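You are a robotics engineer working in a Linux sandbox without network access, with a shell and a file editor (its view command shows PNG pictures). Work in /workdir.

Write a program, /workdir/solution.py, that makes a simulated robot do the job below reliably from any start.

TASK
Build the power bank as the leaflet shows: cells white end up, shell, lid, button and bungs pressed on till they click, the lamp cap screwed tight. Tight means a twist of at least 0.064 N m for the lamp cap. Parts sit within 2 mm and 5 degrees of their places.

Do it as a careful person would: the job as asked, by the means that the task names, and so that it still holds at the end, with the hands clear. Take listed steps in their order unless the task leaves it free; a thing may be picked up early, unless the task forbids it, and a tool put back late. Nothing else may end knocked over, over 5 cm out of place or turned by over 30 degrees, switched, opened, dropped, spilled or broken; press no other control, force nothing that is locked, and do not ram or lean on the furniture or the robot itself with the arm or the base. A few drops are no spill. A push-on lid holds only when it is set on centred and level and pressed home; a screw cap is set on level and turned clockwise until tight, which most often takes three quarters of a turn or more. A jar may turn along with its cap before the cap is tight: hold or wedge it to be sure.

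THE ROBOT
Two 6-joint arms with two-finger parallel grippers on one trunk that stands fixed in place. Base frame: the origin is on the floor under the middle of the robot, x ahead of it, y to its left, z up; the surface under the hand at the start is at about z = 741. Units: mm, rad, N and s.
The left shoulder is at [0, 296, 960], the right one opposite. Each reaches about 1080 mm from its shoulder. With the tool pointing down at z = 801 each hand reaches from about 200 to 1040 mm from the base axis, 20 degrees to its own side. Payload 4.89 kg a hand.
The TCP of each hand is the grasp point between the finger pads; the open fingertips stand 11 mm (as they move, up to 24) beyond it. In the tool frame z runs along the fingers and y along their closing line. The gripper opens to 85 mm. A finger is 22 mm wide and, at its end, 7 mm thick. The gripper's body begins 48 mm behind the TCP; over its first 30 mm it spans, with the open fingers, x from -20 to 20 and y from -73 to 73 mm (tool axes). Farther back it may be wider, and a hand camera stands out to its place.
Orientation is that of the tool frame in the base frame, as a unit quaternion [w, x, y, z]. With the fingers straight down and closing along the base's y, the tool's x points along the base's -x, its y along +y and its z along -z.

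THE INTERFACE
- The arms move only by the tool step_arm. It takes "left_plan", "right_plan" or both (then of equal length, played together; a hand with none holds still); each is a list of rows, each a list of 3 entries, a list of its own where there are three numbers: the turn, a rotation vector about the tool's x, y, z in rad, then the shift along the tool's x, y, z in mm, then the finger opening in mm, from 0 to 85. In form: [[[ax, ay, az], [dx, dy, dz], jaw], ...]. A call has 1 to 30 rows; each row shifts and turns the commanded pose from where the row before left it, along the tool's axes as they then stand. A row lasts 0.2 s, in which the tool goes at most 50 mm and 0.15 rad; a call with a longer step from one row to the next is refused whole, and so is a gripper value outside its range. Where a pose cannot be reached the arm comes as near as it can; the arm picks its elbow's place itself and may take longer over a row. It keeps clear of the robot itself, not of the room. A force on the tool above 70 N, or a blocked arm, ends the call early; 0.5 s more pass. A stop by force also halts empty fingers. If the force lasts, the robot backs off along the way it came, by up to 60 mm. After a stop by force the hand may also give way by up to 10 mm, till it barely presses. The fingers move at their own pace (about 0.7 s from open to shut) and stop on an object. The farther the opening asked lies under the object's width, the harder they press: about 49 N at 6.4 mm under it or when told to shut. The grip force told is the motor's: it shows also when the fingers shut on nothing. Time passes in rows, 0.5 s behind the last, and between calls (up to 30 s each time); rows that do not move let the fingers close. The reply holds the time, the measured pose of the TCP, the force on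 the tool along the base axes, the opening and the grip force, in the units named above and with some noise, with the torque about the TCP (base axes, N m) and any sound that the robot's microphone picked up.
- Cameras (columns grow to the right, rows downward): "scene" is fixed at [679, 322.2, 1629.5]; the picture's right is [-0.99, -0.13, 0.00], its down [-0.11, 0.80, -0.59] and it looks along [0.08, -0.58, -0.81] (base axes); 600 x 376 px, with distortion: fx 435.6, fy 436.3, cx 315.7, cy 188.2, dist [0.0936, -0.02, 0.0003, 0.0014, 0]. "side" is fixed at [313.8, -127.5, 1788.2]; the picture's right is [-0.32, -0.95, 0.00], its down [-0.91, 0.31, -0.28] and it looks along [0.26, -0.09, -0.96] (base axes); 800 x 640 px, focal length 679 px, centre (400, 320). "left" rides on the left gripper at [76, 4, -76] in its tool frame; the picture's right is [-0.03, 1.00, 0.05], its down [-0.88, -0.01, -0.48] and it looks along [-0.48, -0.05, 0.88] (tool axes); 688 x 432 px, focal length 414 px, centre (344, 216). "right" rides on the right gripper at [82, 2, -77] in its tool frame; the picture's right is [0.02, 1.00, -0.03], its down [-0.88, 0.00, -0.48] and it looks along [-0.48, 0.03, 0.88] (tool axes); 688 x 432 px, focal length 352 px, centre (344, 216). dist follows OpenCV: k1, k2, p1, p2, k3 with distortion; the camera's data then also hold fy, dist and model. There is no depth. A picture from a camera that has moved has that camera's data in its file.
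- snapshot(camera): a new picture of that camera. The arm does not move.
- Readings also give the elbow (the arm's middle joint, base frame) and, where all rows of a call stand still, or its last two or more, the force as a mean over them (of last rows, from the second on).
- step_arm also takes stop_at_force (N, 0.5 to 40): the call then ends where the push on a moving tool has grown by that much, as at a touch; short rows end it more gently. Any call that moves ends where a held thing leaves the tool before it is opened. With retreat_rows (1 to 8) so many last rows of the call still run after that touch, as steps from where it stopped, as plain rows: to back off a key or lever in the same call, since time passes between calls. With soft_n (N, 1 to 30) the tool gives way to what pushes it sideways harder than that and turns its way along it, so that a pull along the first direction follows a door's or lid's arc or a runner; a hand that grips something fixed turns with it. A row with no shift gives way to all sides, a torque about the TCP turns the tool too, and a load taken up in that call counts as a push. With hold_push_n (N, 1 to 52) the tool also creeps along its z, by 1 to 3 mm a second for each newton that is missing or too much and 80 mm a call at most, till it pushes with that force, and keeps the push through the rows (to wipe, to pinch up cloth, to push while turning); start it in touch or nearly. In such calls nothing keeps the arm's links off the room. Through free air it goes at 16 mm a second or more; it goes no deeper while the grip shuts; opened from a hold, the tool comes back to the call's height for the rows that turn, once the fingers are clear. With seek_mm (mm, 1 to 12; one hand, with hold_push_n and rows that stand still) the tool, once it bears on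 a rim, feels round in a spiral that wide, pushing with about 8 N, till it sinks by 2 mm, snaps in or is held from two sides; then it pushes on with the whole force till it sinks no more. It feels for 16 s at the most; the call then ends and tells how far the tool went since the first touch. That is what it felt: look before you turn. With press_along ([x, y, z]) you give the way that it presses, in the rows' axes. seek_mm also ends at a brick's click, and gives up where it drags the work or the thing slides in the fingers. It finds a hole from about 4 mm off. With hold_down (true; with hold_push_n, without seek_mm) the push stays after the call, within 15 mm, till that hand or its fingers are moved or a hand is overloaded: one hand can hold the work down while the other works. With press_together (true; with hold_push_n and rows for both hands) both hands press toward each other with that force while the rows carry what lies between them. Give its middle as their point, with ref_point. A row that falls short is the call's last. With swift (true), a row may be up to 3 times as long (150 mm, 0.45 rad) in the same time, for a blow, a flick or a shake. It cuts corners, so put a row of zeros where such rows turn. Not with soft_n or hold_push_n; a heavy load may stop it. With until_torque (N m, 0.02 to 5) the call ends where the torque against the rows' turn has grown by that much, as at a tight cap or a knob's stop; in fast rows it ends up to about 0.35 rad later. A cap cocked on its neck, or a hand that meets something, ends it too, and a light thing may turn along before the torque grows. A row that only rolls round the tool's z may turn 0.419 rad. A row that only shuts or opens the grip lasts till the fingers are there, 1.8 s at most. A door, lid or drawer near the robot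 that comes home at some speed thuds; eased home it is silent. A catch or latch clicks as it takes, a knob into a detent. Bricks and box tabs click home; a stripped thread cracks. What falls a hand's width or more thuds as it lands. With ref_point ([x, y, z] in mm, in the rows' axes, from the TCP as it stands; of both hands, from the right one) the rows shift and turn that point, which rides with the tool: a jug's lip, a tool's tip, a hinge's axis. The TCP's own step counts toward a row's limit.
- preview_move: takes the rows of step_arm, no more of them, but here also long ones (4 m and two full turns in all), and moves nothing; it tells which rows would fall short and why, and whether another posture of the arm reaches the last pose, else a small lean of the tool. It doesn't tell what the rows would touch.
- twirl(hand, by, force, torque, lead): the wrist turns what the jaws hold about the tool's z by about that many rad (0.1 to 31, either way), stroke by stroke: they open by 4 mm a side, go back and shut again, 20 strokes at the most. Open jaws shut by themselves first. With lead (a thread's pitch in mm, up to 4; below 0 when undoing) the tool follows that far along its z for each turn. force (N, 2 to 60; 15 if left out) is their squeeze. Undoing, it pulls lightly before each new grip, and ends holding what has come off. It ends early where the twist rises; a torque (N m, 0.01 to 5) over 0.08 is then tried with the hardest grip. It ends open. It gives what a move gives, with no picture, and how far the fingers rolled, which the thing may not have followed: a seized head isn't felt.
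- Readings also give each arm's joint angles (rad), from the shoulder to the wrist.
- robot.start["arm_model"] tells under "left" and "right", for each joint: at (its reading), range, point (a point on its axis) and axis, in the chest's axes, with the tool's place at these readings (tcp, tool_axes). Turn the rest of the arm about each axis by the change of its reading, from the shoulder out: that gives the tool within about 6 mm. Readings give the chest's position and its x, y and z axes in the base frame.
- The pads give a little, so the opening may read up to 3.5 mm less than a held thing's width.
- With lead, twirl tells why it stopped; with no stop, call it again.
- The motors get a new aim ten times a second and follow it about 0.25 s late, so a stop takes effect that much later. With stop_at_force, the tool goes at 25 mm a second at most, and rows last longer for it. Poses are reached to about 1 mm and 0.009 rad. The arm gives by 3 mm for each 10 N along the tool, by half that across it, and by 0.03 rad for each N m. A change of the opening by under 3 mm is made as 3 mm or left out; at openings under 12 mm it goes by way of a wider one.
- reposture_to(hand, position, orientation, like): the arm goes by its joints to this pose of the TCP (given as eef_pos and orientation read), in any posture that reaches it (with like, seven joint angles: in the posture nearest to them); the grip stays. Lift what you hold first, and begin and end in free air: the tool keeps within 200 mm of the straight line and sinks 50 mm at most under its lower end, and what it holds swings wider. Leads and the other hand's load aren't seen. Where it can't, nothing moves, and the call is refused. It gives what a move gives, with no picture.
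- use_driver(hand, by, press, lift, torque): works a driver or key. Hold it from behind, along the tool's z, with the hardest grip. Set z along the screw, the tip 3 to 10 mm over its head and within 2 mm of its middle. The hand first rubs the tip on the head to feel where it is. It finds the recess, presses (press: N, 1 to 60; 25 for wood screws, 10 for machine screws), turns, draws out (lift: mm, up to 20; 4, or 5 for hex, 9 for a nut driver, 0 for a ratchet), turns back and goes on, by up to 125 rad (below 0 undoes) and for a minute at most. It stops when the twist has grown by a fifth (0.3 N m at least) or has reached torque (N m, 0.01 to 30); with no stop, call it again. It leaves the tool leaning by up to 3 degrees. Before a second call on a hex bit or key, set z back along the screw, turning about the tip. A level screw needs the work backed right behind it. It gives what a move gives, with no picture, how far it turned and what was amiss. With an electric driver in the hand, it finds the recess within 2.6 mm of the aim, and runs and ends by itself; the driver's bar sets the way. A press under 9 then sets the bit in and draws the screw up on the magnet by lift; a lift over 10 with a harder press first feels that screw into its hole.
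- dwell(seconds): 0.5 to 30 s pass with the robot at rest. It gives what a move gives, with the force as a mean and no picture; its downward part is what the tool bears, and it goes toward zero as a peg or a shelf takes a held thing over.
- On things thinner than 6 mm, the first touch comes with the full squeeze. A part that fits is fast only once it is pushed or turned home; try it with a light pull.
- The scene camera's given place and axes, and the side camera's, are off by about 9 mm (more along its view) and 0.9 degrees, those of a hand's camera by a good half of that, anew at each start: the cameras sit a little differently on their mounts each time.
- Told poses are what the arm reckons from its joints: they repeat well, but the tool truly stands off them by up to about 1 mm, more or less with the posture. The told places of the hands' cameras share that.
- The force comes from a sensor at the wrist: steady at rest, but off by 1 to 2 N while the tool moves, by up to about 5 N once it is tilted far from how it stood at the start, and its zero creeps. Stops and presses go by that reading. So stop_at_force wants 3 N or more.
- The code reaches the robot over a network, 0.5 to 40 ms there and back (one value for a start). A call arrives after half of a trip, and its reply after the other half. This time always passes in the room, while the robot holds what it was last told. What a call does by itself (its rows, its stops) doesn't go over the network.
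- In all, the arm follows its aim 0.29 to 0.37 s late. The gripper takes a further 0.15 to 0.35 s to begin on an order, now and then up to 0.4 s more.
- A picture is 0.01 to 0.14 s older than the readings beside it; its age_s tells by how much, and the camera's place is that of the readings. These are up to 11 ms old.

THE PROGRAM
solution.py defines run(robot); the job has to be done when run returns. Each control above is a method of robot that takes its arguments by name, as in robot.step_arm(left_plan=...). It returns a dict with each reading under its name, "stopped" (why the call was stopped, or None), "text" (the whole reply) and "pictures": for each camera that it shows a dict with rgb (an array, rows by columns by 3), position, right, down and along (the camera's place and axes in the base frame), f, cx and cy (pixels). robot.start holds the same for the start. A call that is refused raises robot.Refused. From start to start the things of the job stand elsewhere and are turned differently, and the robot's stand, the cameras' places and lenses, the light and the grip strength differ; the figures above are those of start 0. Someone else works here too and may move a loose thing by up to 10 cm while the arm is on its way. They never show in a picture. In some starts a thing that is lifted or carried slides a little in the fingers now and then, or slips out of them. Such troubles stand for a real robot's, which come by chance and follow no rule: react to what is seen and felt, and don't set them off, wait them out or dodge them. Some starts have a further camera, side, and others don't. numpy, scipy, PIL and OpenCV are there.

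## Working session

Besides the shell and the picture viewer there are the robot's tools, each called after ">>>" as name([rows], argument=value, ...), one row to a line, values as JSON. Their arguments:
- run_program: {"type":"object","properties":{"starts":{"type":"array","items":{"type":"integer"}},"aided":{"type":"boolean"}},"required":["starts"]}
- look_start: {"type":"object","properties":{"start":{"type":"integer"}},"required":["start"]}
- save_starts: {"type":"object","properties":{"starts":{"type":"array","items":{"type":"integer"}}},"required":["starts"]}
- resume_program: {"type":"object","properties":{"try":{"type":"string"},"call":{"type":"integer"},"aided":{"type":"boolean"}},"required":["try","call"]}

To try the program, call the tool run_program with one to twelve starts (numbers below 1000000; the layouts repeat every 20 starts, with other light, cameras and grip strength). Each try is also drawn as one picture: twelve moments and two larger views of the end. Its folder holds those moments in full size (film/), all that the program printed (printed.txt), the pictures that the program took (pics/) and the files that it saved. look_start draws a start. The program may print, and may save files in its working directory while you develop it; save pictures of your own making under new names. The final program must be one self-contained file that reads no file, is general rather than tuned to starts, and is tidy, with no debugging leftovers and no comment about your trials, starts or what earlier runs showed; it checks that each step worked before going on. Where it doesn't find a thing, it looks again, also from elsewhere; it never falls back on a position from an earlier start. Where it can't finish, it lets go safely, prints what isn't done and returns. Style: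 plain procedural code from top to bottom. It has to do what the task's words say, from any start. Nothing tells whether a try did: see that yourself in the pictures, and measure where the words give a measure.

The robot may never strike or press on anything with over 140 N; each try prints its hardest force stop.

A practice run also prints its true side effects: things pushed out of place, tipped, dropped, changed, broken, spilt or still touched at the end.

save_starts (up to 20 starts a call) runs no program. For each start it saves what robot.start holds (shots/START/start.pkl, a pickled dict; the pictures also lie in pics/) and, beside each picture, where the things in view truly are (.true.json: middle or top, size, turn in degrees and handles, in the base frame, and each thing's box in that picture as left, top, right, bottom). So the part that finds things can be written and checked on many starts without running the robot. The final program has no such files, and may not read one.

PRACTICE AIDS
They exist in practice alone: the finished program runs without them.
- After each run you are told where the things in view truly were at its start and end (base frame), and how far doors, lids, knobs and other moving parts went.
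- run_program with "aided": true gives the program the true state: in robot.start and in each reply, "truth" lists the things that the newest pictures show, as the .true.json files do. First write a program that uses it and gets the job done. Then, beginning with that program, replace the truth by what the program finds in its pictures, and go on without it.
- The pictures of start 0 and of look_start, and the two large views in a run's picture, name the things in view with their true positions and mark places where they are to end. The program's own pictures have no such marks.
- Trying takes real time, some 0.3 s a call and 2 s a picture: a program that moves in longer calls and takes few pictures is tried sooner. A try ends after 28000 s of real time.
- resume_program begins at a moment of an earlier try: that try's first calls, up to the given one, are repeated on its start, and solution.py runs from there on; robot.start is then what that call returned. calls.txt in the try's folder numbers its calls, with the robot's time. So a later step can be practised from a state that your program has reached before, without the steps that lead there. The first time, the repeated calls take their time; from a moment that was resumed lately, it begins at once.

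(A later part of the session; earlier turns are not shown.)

```bash
cd /workdir/dev; ls; ls src; wc -l src/*.py
```

```text
b1.py
b2.py
b3.py
b4.py
b5.py
b6.py
b7.py
b8.py
build.sh
c1.py
c2.py
c3.py
c4.py
c5.py
c6.py
cal1.pkl
cv.py
d1.py
d2.py
d3.py
d4.py
ed.py
hook.py
k1.py
k2.py
k3.py
lib0.py
m1.py
m2.py
m3.py
mats.pkl
mk_things.py
mkresume.py
off.py
p1.py
p2.py
p3.py
p4.py
q.py
resume.py
scene_0.png
scene_12.png
scene_18.png
scene_6.png
sheet.py
show.py
side_0.png
side_12.png
side_16.png
side_4.png
side_8.png
src
t1.py
t2.py
t3.py
t_gather.py
t_survey.py
things.pkl
tile.py
truth.pkl
truth.py
v.png
v2.png
a_base.py
b_parts.py
c_arm.py
d_move.py
e_see.py
f_setup.py
g_find.py
h_grasp.py
i_carry.py
j_build.py
   95 src/a_base.py
  126 src/b_parts.py
  129 src/c_arm.py
  143 src/d_move.py
  226 src/e_see.py
  109 src/f_setup.py
  211 src/g_find.py
   66 src/h_grasp.py
  143 src/i_carry.py
  164 src/j_build.py
 1412 total
```

```bash
cd /workdir/dev; cat src/a_base.py src/b_parts.py src/c_arm.py
```

```text
"""Builds the power bank on the cell holder that sits in the jig.

Poses are 4 x 4 matrices in mm. The sizes of parts are nominal and grow with the
kit's scale, which is measured on the holder. A part's origin is the middle of
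its foot. The bench frame lies on the table under the holder, x to the right and
y away from the robot.
"""
import re

import cv2
import numpy as np
from scipy.optimize import least_squares, minimize
from scipy.spatial.transform import Rotation

STATE = {}


class Trouble(Exception):
    """A step did not go as it should, and may be tried again."""


class Stuck(Exception):
    """The job cannot be finished."""


# ---------------------------------------------------------------- geometry

def shift(x, y, z):
    pose = np.eye(4)
    pose[:3, 3] = x, y, z
    return pose


def spin(x, y, z):
    pose = np.eye(4)
    pose[:3, :3] = cv2.Rodrigues(np.array([x, y, z], float))[0]
    return pose


def invert(pose):
    back = np.eye(4)
    back[:3, :3] = pose[:3, :3].T
    back[:3, 3] = -pose[:3, 3] @ pose[:3, :3]
    return back


def apply(pose, points):
    return np.asarray(points, float) @ pose[:3, :3].T + pose[:3, 3]


def rotation_vector(pose):
    return Rotation.from_matrix(pose[:3, :3]).as_rotvec()


def yaw_of(pose):
    return np.arctan2(pose[1, 0], pose[0, 0])


def tilt_of(pose):
    return np.arccos(np.clip(pose[2, 2], -1, 1))


def upright(point, yaw):
    return shift(*point) @ spin(0, 0, yaw)


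def length(vector):
    return np.linalg.norm(vector, axis=-1)


def unit(vector):
    return vector / np.maximum(length(vector), 1e-9)[..., None]


def box(size_x, size_y, low, high, x=0.0, y=0.0):
    return np.array([[x + i * size_x, y + j * size_y, z]
                     for z in (low, high) for i, j in ((-.5, -.5), (.5, -.5), (.5, .5), (-.5, .5))])


def rectangle(size_x, size_y, z, x=0.0, y=0.0):
    return box(size_x, size_y, z, z, x, y)[:4]


def circle(radius, z, x=0.0, y=0.0):
    angles = np.arange(24) * np.pi / 12
    return np.stack([x + radius * np.cos(angles), y + radius * np.sin(angles), np.full(24, float(z))], 1)


def drum(radius, low, high, x=0.0, y=0.0):
    return np.vstack([circle(radius, low, x, y), circle(radius, high, x, y)])


DOWN = spin(0, np.pi, 0)


# ---------------------------------------------------------------- the parts

def loop(points, colour, sign=1, **more):
    """A convex outline; sign tells whether its inside is higher (1) or lower (-1) in that channel."""
    return {"points": points, "channel": colour, "sign": sign, **more}


def solid(size_x, size_y, low, high, x=0.0, y=0.0, radius=0.0):
    """An upright block with rounded corners."""
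    return x, y, (low + high) / 2, size_x / 2, size_y / 2, (high - low) / 2, radius


def post(radius, low, high, x=0.0, y=0.0):
    return solid(2 * radius, 2 * radius, low, high, x, y, radius)


def hold(width, low, high, points=((0, 0),), yaws=(0,), tilts=(0, -.2, .25, .5, .75), asides=(0,), cost=0, **more):
    """Places for the pads, which reach down to low on faces that end at high.

    spare: how much wider the fingers open; squeeze: how much narrower they shut;
    fetch: it serves only to bring the part nearer; frame: the part is turned by this first.
    """
    return [{"width": width, "low": low, "high": high, "point": point, "yaw": yaw, "tilt": tilt, "aside": aside,
             "cost": cost + 8 * abs(tilt) + 0.1 * abs(aside), "spare": 12, "squeeze": 20, "fetch": False,
             "frame": np.eye(4), **more} for point in points for yaw in yaws for tilt in tilts for aside in asides]


CELL_GRID = [(x, y) for x in (-37.5, -12.5, 12.5, 37.5) for y in (-13, 13)]
CELLS_X = -17.25        # the middle of the cells on the holder, whose origin is level with its sockets' floors
HOLDER_TOP = 12.1
STANDING = np.eye(4)
ON_END, ON_SIDE = spin(0, np.pi / 2, 0), spin(-np.pi / 2, 0, 0)
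BOTH_WAYS, ACROSS, ALL_ROUND = (0, np.pi), (np.pi / 2, -np.pi / 2), np.arange(24) * np.pi / 12
CARDS = ("divider", "board")
PORTS = [loop(rectangle(5, 12, 73, 0, y), "grey", -1, round=1) for y in (-12, 12)]
SLANTS = (-1.1, -.9, -.7, .7, .9, 1.1)

# count: how many the power bank takes; hull: the body as it shows; solids: the room it takes up;
# colour: its paint; rests: the ways of lying in which that finds it; turns: the turns that leave
# it the same; loops: the outlines that show on it; holds: where to take it as it stands or lies.
PARTS = {
    "holder": {
        "count": 1, "hull": box(135.6, 50, 0, HOLDER_TOP), "turns": (0,),
        "solids": [solid(135.6, 50, 0, HOLDER_TOP), solid(156, 74, -12, 4), solid(200, 22, -12, -2)],
        "loops": [loop(circle(6.05, 0, x + CELLS_X, y), "grey", well=(HOLDER_TOP, 8.6)) for x, y in CELL_GRID]},
    "shell": {
        "count": 1, "hull": box(141, 55, 0, 80), "colour": "teal", "rests": [STANDING, ON_SIDE], "turns": BOTH_WAYS,
        "solids": [solid(141, 2, 0, 80, 0, y) for y in (-26.5, 26.5)] + [solid(2, 55, 0, 80, x) for x in (-69.5, 69.5)],
        "loops": [loop(box(141, 55, 0, 80), "teal")],
        "holds": hold(55, 60, 80)
        + [way for rim, frame in ((80, STANDING), (0, DOWN)) for depth, cost in ((22, 0), (13, 4))
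           for way in hold(2, rim - depth, rim, [(69.5, 0)], ACROSS, SLANTS, (0, -5, 5), cost, spare=16, fetch=True, frame=frame)]
        + [way for side in (-1, 1) for way in hold(80, 5, 27.5, [(x, 40 * side) for x in (0, -40, 40)], BOTH_WAYS,
                                                   fetch=True, frame=spin(-side * np.pi / 2, 0, 0))]},
    "lid": {
        "count": 1, "hull": box(141, 55.5, 6, 11.5), "colour": "black", "rests": [STANDING], "turns": (0,),
        "solids": [solid(141, 55.5, 0, 11.5), post(8.5, 11, 17, -42.2), post(2.5, 11, 17, 5)],
        "loops": [loop(box(141, 55.5, 6, 11.5), "grey", -1, round=4), loop(circle(8.45, 17, -42.2), "grey")],
        "holds": hold(55, 6, 11.5, yaws=BOTH_WAYS)},
    "spacer": {
        "count": 1, "hull": box(99.2, 49.3, 0, 10), "turns": BOTH_WAYS,
        "solids": [solid(99.2, 49.3, 0, 10), post(2, 10, 16, -25), post(2, 10, 16, 25)],
        "loops": [loop(circle(5.45, 10, x, y), "grey", -1) for x, y in CELL_GRID],
        "held": [loop(circle(5.45, 10, x, y), "grey", 0) for x, y in CELL_GRID]
        + [loop(box(99, 49, 0, 10), "grey", 0, round=4)],
        "holds": hold(49, 2.5, 10)},
    "plate": {
        "count": 1, "hull": box(91.3, 39.7, 0, 1.7), "colour": "orange", "rests": [STANDING], "turns": BOTH_WAYS,
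        "solids": [solid(91.3, 39.7, 0, 1.7), solid(21.6, 13.7, 0, 10)],
        "loops": [loop(box(91.3, 39.7, 0, 1.7), "warm", round=4), loop(box(21.6, 13.7, 2, 9.9), "lemon", round=2)],
        "holds": hold(14, 3.8, 10)},
    "cell": {
        "count": 8, "hull": drum(9, 0, 65), "colour": "purple", "rests": [ON_END], "turns": ALL_ROUND,
        "solids": [post(9, 0, 65)],
        "loops": [loop(drum(9, 0.5, 64), "purple"), loop(circle(7.15, 64), "grey")],
        "holds": hold(18, 46, 64, asides=(0, -5.5, 5.5), spare=9)},
    "divider": {
        "count": 1, "hull": box(1.8, 42, 0, 62), "colour": "red", "rests": [STANDING, ON_END], "turns": BOTH_WAYS,
        "solids": [solid(1.8, 42, 0, 62)],
        "loops": [loop(box(1.8, 42, 0, 62), "red")],
        "holds": hold(42, 42, 62, asides=(0, -4, 4), squeeze=2.5)},
    "board": {
        "count": 1, "hull": box(7, 42, 0, 73), "colour": "green", "rests": [ON_END], "turns": BOTH_WAYS,
        "solids": [solid(7, 42, 0, 73)],
        "loops": PORTS, "held": PORTS + [loop(box(1.6, 41.6, 0, 66), "green", round=2)],
        "holds": hold(41.6, 46, 66)},
    "cap": {
        "count": 1, "hull": drum(14, 0, 11), "turns": ALL_ROUND,
        "solids": [post(14, 0, 15)],
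        "loops": [loop(circle(13.9, 11), "grey")],
        "held": [loop(drum(13.9, 0, 11), "grey", 0), loop(circle(13.9, 11), "grey", 0)],
        "holds": hold(27.7, 3.5, 11)},
    "button": {
        "count": 1, "hull": drum(7.15, 0, 9.6), "colour": "orange", "rests": [STANDING], "turns": ALL_ROUND,
        "solids": [post(7.15, 0, 9.6)],
        "loops": [loop(drum(7.15, 0, 9.6), "warm")],
        "holds": hold(14.8, 3, 9.6)},
    "bung": {
        "count": 2, "hull": box(12, 18, 4, 12), "colour": "yellow", "rests": [STANDING], "turns": BOTH_WAYS,
        "solids": [solid(12, 18, 0, 12)],
        "loops": [loop(box(11.6, 17.4, 4.3, 11.8), "warm", round=2)],
        "holds": hold(11.4, 6.5, 12, yaws=ACROSS[:1], asides=(0, -3, 3)) + hold(17.4, 5, 12, fetch=True)},
}


def step(kind, base, place, entry, seated, push, finish=None):
    """A part's place on its base; how far above it the part can first touch, and lies when it has gone in;
    the force that guides it in; how it is made fast."""
    return {"kind": kind, "base": base, "place": place, "entry": entry, "seated": seated, "push": push, "finish": finish}


PROBES = ((0, 0), (0, 0), (0, 1), (0, -1), (1, 0), (-1, 0), (0, 0), (1, 1), (-1, -1), (1, -1), (-1, 1), (2.2, 0), (-2.2, 0),
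          (0, 2.2), (0, -2.2))
STEPS = [step("cell", "holder", (x + CELLS_X, y, 0), HOLDER_TOP, 4, 10) for x, y in CELL_GRID] + [
    step("divider", "holder", (38, 0, 0), HOLDER_TOP, 4, 5),
    step("board", "holder", (56, 0, 0), HOLDER_TOP, 4, 8),
    step("spacer", "holder", (CELLS_X, 0, 57), 8, 2.5, 8),
    step("plate", "spacer", (0, 0, 10), 6, 2.5, 6),
    step("shell", "holder", (0, 0, 0), 74, 4, 10, "click"),
    step("lid", "shell", (0, 0, 74), 6, 3.5, 8, "click"),
    step("button", "lid", (5, 0, 12), 4.5, 2.8, 4, "click"),
    step("cap", "lid", (-42, 0, 15.5), 1.5, 1, 3, "screw"),
    step("bung", "lid", (56, -12, 7.7), 4, 6, 4, "click"),
    step("bung", "lid", (56, 12, 7.7), 4, 6, 4, "click")]


# ---------------------------------------------------------------- the arms and the room

OTHER = {"left": "right", "right": "left"}
WALL_X = 440            # the side wall in the bench frame
WALL_Y = 400            # the back wall
FRONT_Y = -380          # the table's front edge
ROLL_LIMIT = 2.97
TRANSIT = 135           # height over the table at which the empty hand travels
CARRY = 50              # least height of a load, which is carried low in case it should fall
LOOK_BACK = 60          # how far behind its place the hand stops for a close look


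def read_arm(start, hand):
    """The arm's link lengths and its camera's mount, from the robot's own data."""
    model = start["arm_model"][hand]
    chest = told_pose(start, hand)[:3, 3] - model["tcp"]
    points = np.array(model["point"]) + chest
    across, link = np.array(model["axis"][1]), np.array(model["axis"][5])
    tool = shift(*(np.array(model["tcp"]) + chest))
    tool[:3, :3] = np.array(model["tool_axes"]).T

    def span(i, j):
        return length(np.cross(points[j] - points[i], across))

    return {"base": points[0], "upper": span(1, 3), "fore": span(3, 4),
            "offset": (points[5] - points[0]) @ across, "link": abs((points[6] - points[5]) @ link),
            "hand": (tool[:3, 3] - points[5]) @ tool[:3, 2], "aim": tool, "sent": tool, "trim": np.eye(4), "jaw": 85.0,
            "mount": invert(tool) @ camera_pose(start["pictures"][hand]), "error": np.eye(4), "load": None,
            "calibrated": False}


def told_pose(reply, hand):
    w, x, y, z = reply[hand + "_orientation"]
    pose = shift(*reply[hand + "_eef_pos"])
    pose[:3, :3] = Rotation.from_quat([x, y, z, w]).as_matrix()
    return pose


def wrist_axes(hand, point, along):
    """The wrist's centre, the arm plane's two level axes and the direction of the wrist link."""
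    arm = STATE[hand]
    wrist = point - arm["hand"] * along
    out = wrist - arm["base"]
    heading = np.arctan2(out[1], out[0]) - np.arcsin(np.clip(arm["offset"] / length(out[:2]), -1, 1))
    ahead = np.array([np.cos(heading), np.sin(heading), 0])
    across = np.array([-ahead[1], ahead[0], 0])
    return wrist, ahead, across, unit(np.cross(along, across))


def roll_of(hand, pose):
    link = wrist_axes(hand, pose[:3, 3], pose[:3, 2])[3]
    return np.arctan2(link @ pose[:3, 1], -link @ pose[:3, 0])


def rolled_pose(hand, point, along, roll):
    link = wrist_axes(hand, point, along)[3]
    x = -np.cos(roll) * link - np.sin(roll) * np.cross(along, link)
    pose = shift(*point)
    pose[:3, :3] = np.stack([x, np.cross(along, x), along], 1)
    return pose


def arm_balls(hand, pose):
    """Balls (x, y, z, radius) that wrap the arm, and the reach in mm that it has to spare."""
    arm = STATE[hand]
    wrist, ahead, across, link = wrist_axes(hand, pose[:3, 3], pose[:3, 2])
    inward = across * np.sign(arm["offset"])
    end = wrist - arm["link"] * link - arm["offset"] * across
    reach = length(end - arm["base"])
    way = (end - arm["base"]) / reach
    part = min((reach ** 2 + arm["upper"] ** 2 - arm["fore"] ** 2) / (2 * reach), arm["upper"])
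    elbow = arm["base"] + part * way + np.sqrt(max(arm["upper"] ** 2 - part ** 2, 0)) * np.cross(way, across)
    balls = [[*(elbow + t * (end - elbow)), 48] for t in (.2, .4, .6, .8)]
    balls += [[*(elbow + t * inward), 62] for t in (7, 140)]
    balls += [[*(end + t * inward), 48] for t in (-8, 65, 134)]
    balls += [[*(wrist + t * pose[:3, 2]), 48] for t in (-15, 45, 100)]
    return np.array(balls), min(arm["upper"] + arm["fore"] - reach, reach - 200)


def tip_depth(jaw):
    """How far the fingertips stand beyond the TCP at this opening."""
    return np.sqrt(57.15 ** 2 - (jaw / 2 - 5.4) ** 2) - 32.5


def hand_balls(jaw):
    """Balls in the tool frame that wrap the fingers, the gripper's body and the camera."""
    tip, half = tip_depth(jaw), jaw / 2
    balls = [[0, 0, -88, 40], [0, 0, -120, 42], [92, 0, -95, 34], [55, 0, -110, 16]]
    for side in (-1, 1):
        balls += [[x, side * (half + 3.5), tip - z, 3.5] for x in (-7.5, 0, 7.5) for z in (3.5, 14, 25)]
        balls += [[0, side * (half + 7), tip - 22, 8], [0, side * (half + 12), tip - 42, 13],
                  [0, side * (half / 2 + 31), -62, 21], [0, side * (half / 2 + 4), tip - 58, 19]]
    return np.array(balls, float)


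def moved_balls(pose, balls):
    return np.column_stack([apply(pose, balls[:, :3]), balls[:, 3]])


def note_parked(hand):
    """Notes the room that an arm takes up while the other one works."""
    pose = STATE[hand]["aim"]
    STATE[hand]["parked"] = np.vstack([arm_balls(hand, pose)[0], moved_balls(pose, hand_balls(85.0))])


def box_gap(balls, pose, low, high):
    """The least distance from the balls to a box given by its corners in its own frame."""
    local = apply(invert(pose), balls[:, :3])
    outside = np.maximum(np.array(low) - local, local - np.array(high))
    return (length(np.maximum(outside, 0)) + np.minimum(outside.max(1), 0) - balls[:, 3]).min()


def room_gap(hand, pose, jaw, load=None):
    """The clearance in mm of arm, hand and load from the room and the robot; below 0 if out of reach."""
    links, spare = arm_balls(hand, pose)
    if spare < 6 or abs(roll_of(hand, pose)) > ROLL_LIMIT:
        return -100.0
    gripper = moved_balls(pose, hand_balls(jaw))
    parked = STATE[OTHER[hand]]["parked"]
    balls = np.vstack([links, gripper] + ([] if load is None else [moved_balls(pose, load)]))
    gaps = [(length(a[:, None, :3] - b[:, :3]) - a[:, 3:] - b[:, 3]).min() - margin
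            for a, b, margin in ((balls, parked, 25), (gripper, links[:9], 10))]
    if "bench" in STATE:
        local = moved_balls(invert(STATE["bench"]), balls)
        gaps += [(WALL_X - local[:, 0] - local[:, 3]).min(), (WALL_Y - local[:, 1] - local[:, 3]).min(),
                 box_gap(balls, *STATE["leaflet"])]
    return min(gaps)
```

```bash
cd /workdir/dev; cat src/d_move.py src/e_see.py
```

```text
# ---------------------------------------------------------------- moving

def told(hand):
    return told_pose(STATE["reply"], hand)


def opening(hand):
    return STATE["reply"][hand + "_opening"]


def resync(hand):
    """Takes the pose that the arm was stopped at as the one it is told to keep."""
    arm, pose = STATE[hand], told(hand)
    if length(rotation_vector(invert(pose) @ arm["aim"])) < 0.012:
        pose[:3, :3] = arm["aim"][:3, :3]
    arm.update(aim=pose, sent=pose, trim=np.eye(4))


def follow(hand, poses, jaw=None, **options):
    """Plays the poses as rows. Tells whether a stop ended them."""
    arm = STATE[hand]
    if jaw is not None:
        arm["jaw"] = float(np.clip(jaw, 0, 85))
    for first in range(0, len(poses), 30):
        rows = []
        for pose in poses[first:first + 30]:
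            move = invert(arm["sent"]) @ pose @ arm["trim"]
            rows.append([rotation_vector(move).tolist(), move[:3, 3].tolist(), arm["jaw"]])
            arm.update(aim=pose, sent=pose @ arm["trim"])
        STATE["reply"] = STATE["robot"].step_arm(**{hand + "_plan": rows}, **options)
        STATE["sounds"] += re.findall("snap|click|pop", str(STATE["reply"].get("heard")))
        stopped = bool(STATE["reply"]["stopped"])
        if stopped or "hold_push_n" in options:
            resync(hand)
        if arm["load"] and opening(hand) < arm["load"]["least"]:
            kind, arm["load"], STATE["lost"] = arm["load"]["kind"], None, told(hand)[:3, 3]
            raise Trouble(f"the {kind} slipped out of the fingers")
        if stopped:
            return True
    return False


def line(hand, start, end, stride=45.0):
    """Poses on the straight way between two, turning so that the wrist stays within its range."""
    rolls = roll_of(hand, start), roll_of(hand, end)
    count = max(1, int(np.ceil(length(end[:3, 3] - start[:3, 3]) / stride)))
    while count < 200:
        poses = []
        for t in np.arange(1, count) / count:
            between = (1 - t) * start + t * end
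            poses.append(rolled_pose(hand, between[:3, 3], unit(between[:3, 2]), (1 - t) * rolls[0] + t * rolls[1]))
        poses.append(end)
        steepest = max(length(rotation_vector(invert(a) @ b)) for a, b in zip([start] + poses, poses))
        if steepest < 0.14:
            return poses
        count = int(count * steepest / 0.135) + 1
    raise Trouble(f"the {hand} wrist cannot turn that way")


def glide(hand, goal, stride=45.0, jaw=None, **options):
    return follow(hand, line(hand, STATE[hand]["aim"], goal, stride), jaw, **options)


def settle(hand, goal, stride=45.0):
    """Goes to a pose and makes up for what the arm misses it by, also in the moves that follow."""
    arm = STATE[hand]
    point = arm["load"]["grip"][:3, 3] if arm["load"] else np.zeros(3)
    stopped = glide(hand, goal, stride)
    for _ in range(7):
        miss = apply(goal, point) - apply(told(hand), point)
        if stopped or length(miss[:2]) < 0.33 and abs(miss[2]) < 0.8:
            break
        arm["trim"] = invert(goal) @ shift(*0.7 * miss) @ goal @ arm["trim"]
        stopped = follow(hand, [goal])


def set_jaw(hand, jaw):
    follow(hand, [STATE[hand]["aim"]], jaw)


def load_balls(hand):
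    load = STATE[hand]["load"]
    return None if load is None else moved_balls(load["grip"], load["balls"])


def raised(pose, jaw, load=None):
    """The pose lifted till the empty hand passes over everything, or a load over what stands near."""
    balls = moved_balls(pose, hand_balls(jaw) if load is None else np.vstack([hand_balls(jaw), load]))
    floor = np.full(len(balls), STATE["table"] + (TRANSIT if load is None else CARRY))
    for thing in [] if load is None else STATE["things"]:
        hull, middle = hull_of(thing["kind"], thing["pose"]), middle_of(thing["kind"], thing["pose"])
        apart = length(balls[:, :2] - middle[:2]) - balls[:, 3] - length((hull - middle)[:, :2]).max()
        floor = np.maximum(floor, hull[:, 2].max() + 30 - 1.5 * np.maximum(apart - 25, 0))
    return shift(0, 0, max(0, (floor + balls[:, 3] - balls[:, 2]).max())) @ pose


def route(hand, goal, jaw):
    """A way up, across and down that keeps clear of the room."""
    start, load = STATE[hand]["aim"], load_balls(hand)
    first, last = raised(start, jaw, load), raised(goal, jaw, load)
    stride, sag = (45, 0) if load is None else (25, 200)
    ends = [(pose[:3, 2], roll_of(hand, pose)) for pose in (first, last)]
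    level = np.array([0, 0, -1.0]), (ends[0][1] + ends[1][1]) / 2
    hubs = [[]]
    if "bench" in STATE:
        for point in apply(STATE["bench"], [(0, -150, 260), (100, -50, 280), (-150, -150, 260), (-300, -150, 300)]):
            hubs += [[rolled_pose(hand, point, *turn) for turn in turns] for turns in ([level], [ends[0], level, ends[1]])]
    least = min(2.0, room_gap(hand, first, jaw, load), room_gap(hand, last, jaw, load)) - 2
    for hub in hubs:
        stops = [first] + hub + [last]
        across = [pose for a, b in zip(stops, stops[1:]) for pose in line(hand, a, b, stride)]
        across = [raised(shift(0, 0, -sag) @ pose, jaw, load) for pose in across]
        if all(room_gap(hand, pose, jaw, load) >= least for pose in across):
            stops = [start, first, first] + across + [last, goal, goal]
            return [pose for a, b in zip(stops, stops[1:]) for pose in line(hand, a, b, stride + 1)]
    raise Trouble(f"no free way for the {hand} hand")


def travel(hand, goal, jaw=None):
    """Takes the hand over the things to a pose in free air."""
    STATE[hand]["trim"] = np.eye(4)
    for _ in range(3):
        stopped = follow(hand, route(hand, goal, STATE[hand]["jaw"] if jaw is None else jaw), jaw)
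        miss = invert(goal) @ told(hand)
        if not stopped and length(miss[:3, 3]) < 3 and length(rotation_vector(miss)) < 0.025:
            return
        resync(hand)
    raise Trouble(f"the {hand} hand did not get to its place")


def park(hand):
    side = 1 if hand == "left" else -1
    point = np.array([370, 450 if hand == "left" else -170, 1230.0])
    if length(STATE[hand]["aim"][:3, 3] - point) > 20:
        travel(hand, rolled_pose(hand, point, np.array([0, 0, -1.0]), side * -0.2), 85)
    note_parked(hand)


def take_turn(hand):
    """Gets the other arm out of this one's way."""
    park(OTHER[hand])


# ---------------------------------------------------------------- pictures

CHANNELS = {"grey": (.33, .34, .33), "purple": (.5, -1, .5), "warm": (.7, .3, -1), "lemon": (-.6, 1.3, -.7),
            "red": (1, -.7, -.3), "teal": (-1.1, .8, .3), "green": (-.9, 1.5, -.6)}
PAINTS = {"purple": (245, 295, .3), "red": (-25, 24, .4), "orange": (0, 40, .4), "yellow": (39, 66, .5),
          "green": (85, 170, .17), "teal": (150, 204, .38)}       # least and greatest hue, least saturation


def camera_pose(picture):
    pose = shift(*picture["position"])
    pose[:3, :3] = Rotation.from_matrix(np.array([picture["right"], picture["down"], picture["along"]]).T).as_matrix()
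    return pose


def snap(hand):
    picture = STATE["robot"].snapshot(camera=hand)["pictures"][hand]
    return prepared({"hand": hand, "rgb": picture["rgb"], "told": camera_pose(picture), "f": picture["f"],
                     "centre": np.array([picture["cx"] - .5, picture["cy"] - .5]), "jaw": opening(hand)})


def prepared(view):
    """Masks the hand's own fingers and takes out the colour cast, which their grey shows."""
    arm, tool = STATE[view["hand"]], tool_at(view)
    tip, half = tip_depth(view["jaw"]), view["jaw"] / 2
    pads, free = None, np.zeros(view["rgb"].shape[:2], np.uint8)
    free[2:-2, 2:-2] = 1
    for side in (-1, 1):
        pads = paint(view, apply(tool, box(16, 3, tip - 34, tip - 12, 0, side * (half + 3.5))), pads)
        pad = box(23.5, 9, tip - 40, tip, 0, side * (half + 3.9))
        link = np.vstack([box(20, 12, tip - 9, tip - 6, 0, side * (half + 8)),
                          box(26, 24, tip - 50, tip - 38, 0, side * (half + 11))])
        knuckle = np.vstack([box(34, 22, tip - 52, tip - 42, 0, side * (half + 11)),
                             box(40, 60, -66, -50, 0, side * 45)])
        for body in (pad, link, knuckle):
            paint(view, apply(tool, body), free, 0)
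    white = arm.setdefault("white", view["rgb"][pads > 0].mean(0))
    return {**view, "rgb": view["rgb"] * np.float32(white.mean() / white), "free": free}


def eye(view):
    return view["told"] @ STATE[view["hand"]]["error"]


def tool_at(view):
    return view["told"] @ invert(STATE[view["hand"]]["mount"])


def project(view, points, camera=None):
    local = apply(invert(eye(view) if camera is None else camera), points)
    return local[..., :2] / np.maximum(local[..., 2:], 1) * view["f"] + view["centre"]


def on_level(view, pixels, z):
    flat = (np.asarray(pixels, float) - view["centre"]) / view["f"]
    camera = eye(view)
    way = np.concatenate([flat, np.ones(flat.shape[:-1] + (1,))], -1) @ camera[:3, :3].T
    return camera[:3, 3] + way * (z - camera[2, 3]) / np.minimum(way[..., 2:], -0.05)


def sample(image, pixels, how=cv2.INTER_LINEAR):
    grid = np.asarray(pixels, np.float32)
    flat = grid.reshape(-1, 1, 2) if grid.ndim < 3 else grid
    return cv2.remap(image, flat, None, how).reshape(grid.shape[:-1] + image.shape[2:])


def shows(view, points):
    """Which of the points lie in the picture and clear of the fingers."""
    return sample(view["free"], project(view, points), cv2.INTER_NEAREST) > 0


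def channel(view, name):
    if name not in view:
        view[name] = cv2.GaussianBlur(view["rgb"] @ np.float32(CHANNELS[name]), (0, 0), 0.7)
    return view[name]


def silhouette(view, points):
    return cv2.convexHull(np.clip(project(view, points), -5000, 5000).astype(np.float32))


def paint(view, points, mask=None, value=1):
    """Fills the outline of a convex body in a mask."""
    mask = np.zeros(view["rgb"].shape[:2], np.uint8) if mask is None else mask
    return cv2.fillConvexPoly(mask, np.round(silhouette(view, points) * 8).astype(np.int32), value, shift=3)


def painted(view, colour):
    """The mask of the pixels that have this colour."""
    if "paints" not in view:
        hue, saturation, value = cv2.split(cv2.cvtColor(cv2.GaussianBlur(view["rgb"], (0, 0), 0.7), cv2.COLOR_RGB2HSV))
        masks = {name: ((hue - low) % 360 < high - low) & (saturation > least) & (saturation * value > 9)
                 for name, (low, high, least) in PAINTS.items()}
        masks["green"] &= value < 0.8 * np.median(value)
        masks["black"] = (value < 0.52 * np.median(value)) & (saturation < 0.35)
        view["paints"] = {name: mask & (view["free"] > 0) for name, mask in masks.items()}
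    return view["paints"][colour]


def spots(view, z, radius, sign):
    """The places on a level where bright (sign 1) or dark (sign -1) round spots show, the clearest first."""
    corner = on_level(view, view["centre"], z) - [450, 450, 0]
    square = rectangle(100, 100, 0, 450, 450)
    warp = cv2.getPerspectiveTransform(np.float32(project(view, corner + square)), np.float32(square[:, :2]))
    image = cv2.warpPerspective(np.log(channel(view, "grey") + 25), warp, (900, 900), borderMode=cv2.BORDER_REPLICATE)
    disc = np.float32(np.clip(radius + 0.5 - np.hypot(*np.mgrid[-24:25, -24:25]), 0, 1))
    kernel = disc - cv2.GaussianBlur(disc, (0, 0), 2.2)
    strength = cv2.filter2D(image, -1, sign * kernel / kernel[kernel > 0].sum())
    strength *= cv2.warpPerspective(view["free"], warp, (900, 900))
    rows, columns = np.nonzero((strength >= cv2.dilate(strength, np.ones((15, 15)))) & (strength > 0.06))
    return corner + np.stack([columns, rows, 0 * rows], 1)[np.argsort(-strength[rows, columns])[:120]]


def grids(points, sizes):
    """The places (pose, scale, count) where points form the two rows of four of the cells, best first."""
    flat = points[:, 0] + 1j * points[:, 1]
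    model = np.array([complex(x, y) for x, y in CELL_GRID])
    apart = np.abs(flat[:, None] - flat)
    found = []
    for i, j in zip(*np.nonzero((apart > 75 * sizes[0]) & (apart < 75 * sizes[1]))):
        miss = np.abs((flat[i] + (model - model[0]) * (flat[j] - flat[i]) / 75)[:, None] - flat)
        hit = miss.min(1) < 3.5
        if hit.sum() >= 6:
            turn, middle = np.polyfit(model[hit], flat[miss.argmin(1)[hit]], 1)
            found.append((upright([middle.real, middle.imag, points[0, 2]], np.angle(turn)), abs(turn),
                          hit.sum() - miss.min(1)[hit].mean() / 4))
    return sorted(found, key=lambda item: -item[2])


def outline_samples(view, camera, pose, size, loops):
    """Points on a part's outlines with their outward directions in the picture, loop by loop."""
    source = apply(invert(pose), camera[:3, 3]) / size
    for loop in loops:
        corners = loop["points"]
        if np.ptp(corners[:, 2]) == 0 and source[2] < corners[0, 2] + 0.15 * length(source):
            continue
        pixels = project(view, apply(pose, corners * size), camera).astype(np.float32)
        order = cv2.convexHull(pixels, returnPoints=False).ravel()
        points, normals = [], []
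        for i, j in zip(order, np.roll(order, -1)):
            span = length(corners[j] - corners[i])
            trim = min(loop.get("round", 0) / span, 0.4)
            count = int(np.clip(max(span / 2.5, length(pixels[j] - pixels[i]) / 5), 1, 24))
            t = trim + (1 - 2 * trim) * (np.arange(count)[:, None] + .5) / count
            points += list(corners[i] * (1 - t) + corners[j] * t)
            normals += [unit((pixels[j] - pixels[i])[::-1] * [1, -1])] * count
        points, normals = np.array(points), np.array(normals)
        seen = sample(view["free"], project(view, apply(pose, points * size), camera), cv2.INTER_NEAREST) > 0
        if "well" in loop:
            depth, radius = loop["well"]
            mouth = points + (source - points) * depth / (source[2] - points[:, 2:])
            seen &= length((mouth - corners.mean(0))[:, :2]) < radius
        if seen.any():
            yield points[seen], normals[seen], loop


def signed(fall, sign):
    return sign * fall if sign else np.abs(fall)


def edge_points(image, pixels, normals, sign, reach):
    """The steepest fall (sign 1), rise (sign -1) or either (sign 0) of the image along each outward normal."""
    steps = np.arange(-reach - 1, reach + 1.01, 0.25)
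    profile = sample(image, pixels[:, None] + steps[:, None] * normals[:, None], cv2.INTER_CUBIC)
    slope = signed(profile[:, :-4] - profile[:, 4:], sign)
    best = np.clip(slope.argmax(1), 1, slope.shape[1] - 2)
    before, peak, after = (slope[np.arange(len(best)), best + k] for k in (-1, 0, 1))
    offset = steps[best + 2] + 0.125 * np.clip((before - after) / np.minimum(before - 2 * peak + after, -1e-6), -2, 2)
    return pixels + offset[:, None] * normals, (np.abs(offset) < reach) & (peak > 3.5)


def fit(views, loops, pose, axes, spread, reaches=(6, 3, 2)):
    """Moves a part till its outlines lie on the pictures' edges.

    spread gives the uncertainty of the shift and the turn in the frame axes, then,
    if wanted, of the scale and of the camera's shift and turn; 0 holds a value fixed.
    Returns the pose, the share of the outline that was met, the scale and the camera's error.
    """
    spread = np.r_[spread, np.zeros(13 - len(spread))]

    def unpack(free):
        x = np.zeros(13)
        x[spread > 0] = free * spread[spread > 0]
        return (axes @ shift(*x[:3]) @ spin(*x[3:6]) @ invert(axes) @ pose, STATE["scale"] * (1 + x[6]),
                shift(*x[7:10]) @ spin(*x[10:]))

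    def misses(free):
        place, size, off = unpack(free)
        return np.concatenate([((project(view, apply(place, points * size), camera @ off) - edges) * normals).sum(1)
                               for view, camera, points, edges, normals in matches])

    free = np.zeros((spread > 0).sum())
    for reach in reaches:
        place, size, off = unpack(free)
        matches, total = [], 0
        for view in views:
            camera, found = eye(view) @ off, []
            for points, normals, loop in outline_samples(view, camera, place, size, loops):
                pixels = project(view, apply(place, points * size), camera)
                edges, good = edge_points(channel(view, loop["channel"]), pixels, normals, loop["sign"], reach)
                found.append((points[good], edges[good], normals[good]))
                total += len(points)
            if found:
                matches.append((view, eye(view), *map(np.concatenate, zip(*found))))
        if sum(len(match[2]) for match in matches) < max(8, total / 5):
            return pose, 0.0, STATE["scale"], np.eye(4)
        soft = max(0.5, reach / 4)
        free = least_squares(lambda x: np.r_[soft * np.arcsinh(misses(x) / soft), 0.6 * x], free,
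                             loss="soft_l1", f_scale=2 * soft, max_nfev=12, xtol=1e-3).x
    place, size, off = unpack(free)
    return place, (np.abs(misses(free)) < 1).sum() / total, size, off


def ranked(views, loops, poses):
    """Poses that look much alike, sorted by how well their outlines meet the pictures' edges."""
    poses = np.array(poses)
    scores = np.zeros(len(poses))
    for view in views:
        for points, normals, loop in outline_samples(view, eye(view), poses[len(poses) // 2], STATE["scale"], loops):
            pixels = project(view, np.einsum("pij,nj->pni", poses[:, :3, :3], points * STATE["scale"])
                             + poses[:, None, :3, 3])
            image = channel(view, loop["channel"])
            fall = signed(sample(image, pixels - 2 * normals) - sample(image, pixels + 2 * normals), loop["sign"])
            scores += (np.clip(fall, -10, 25) * sample(view["free"], pixels, cv2.INTER_NEAREST)).sum(1)
    return poses[np.argsort(-scores)]
```

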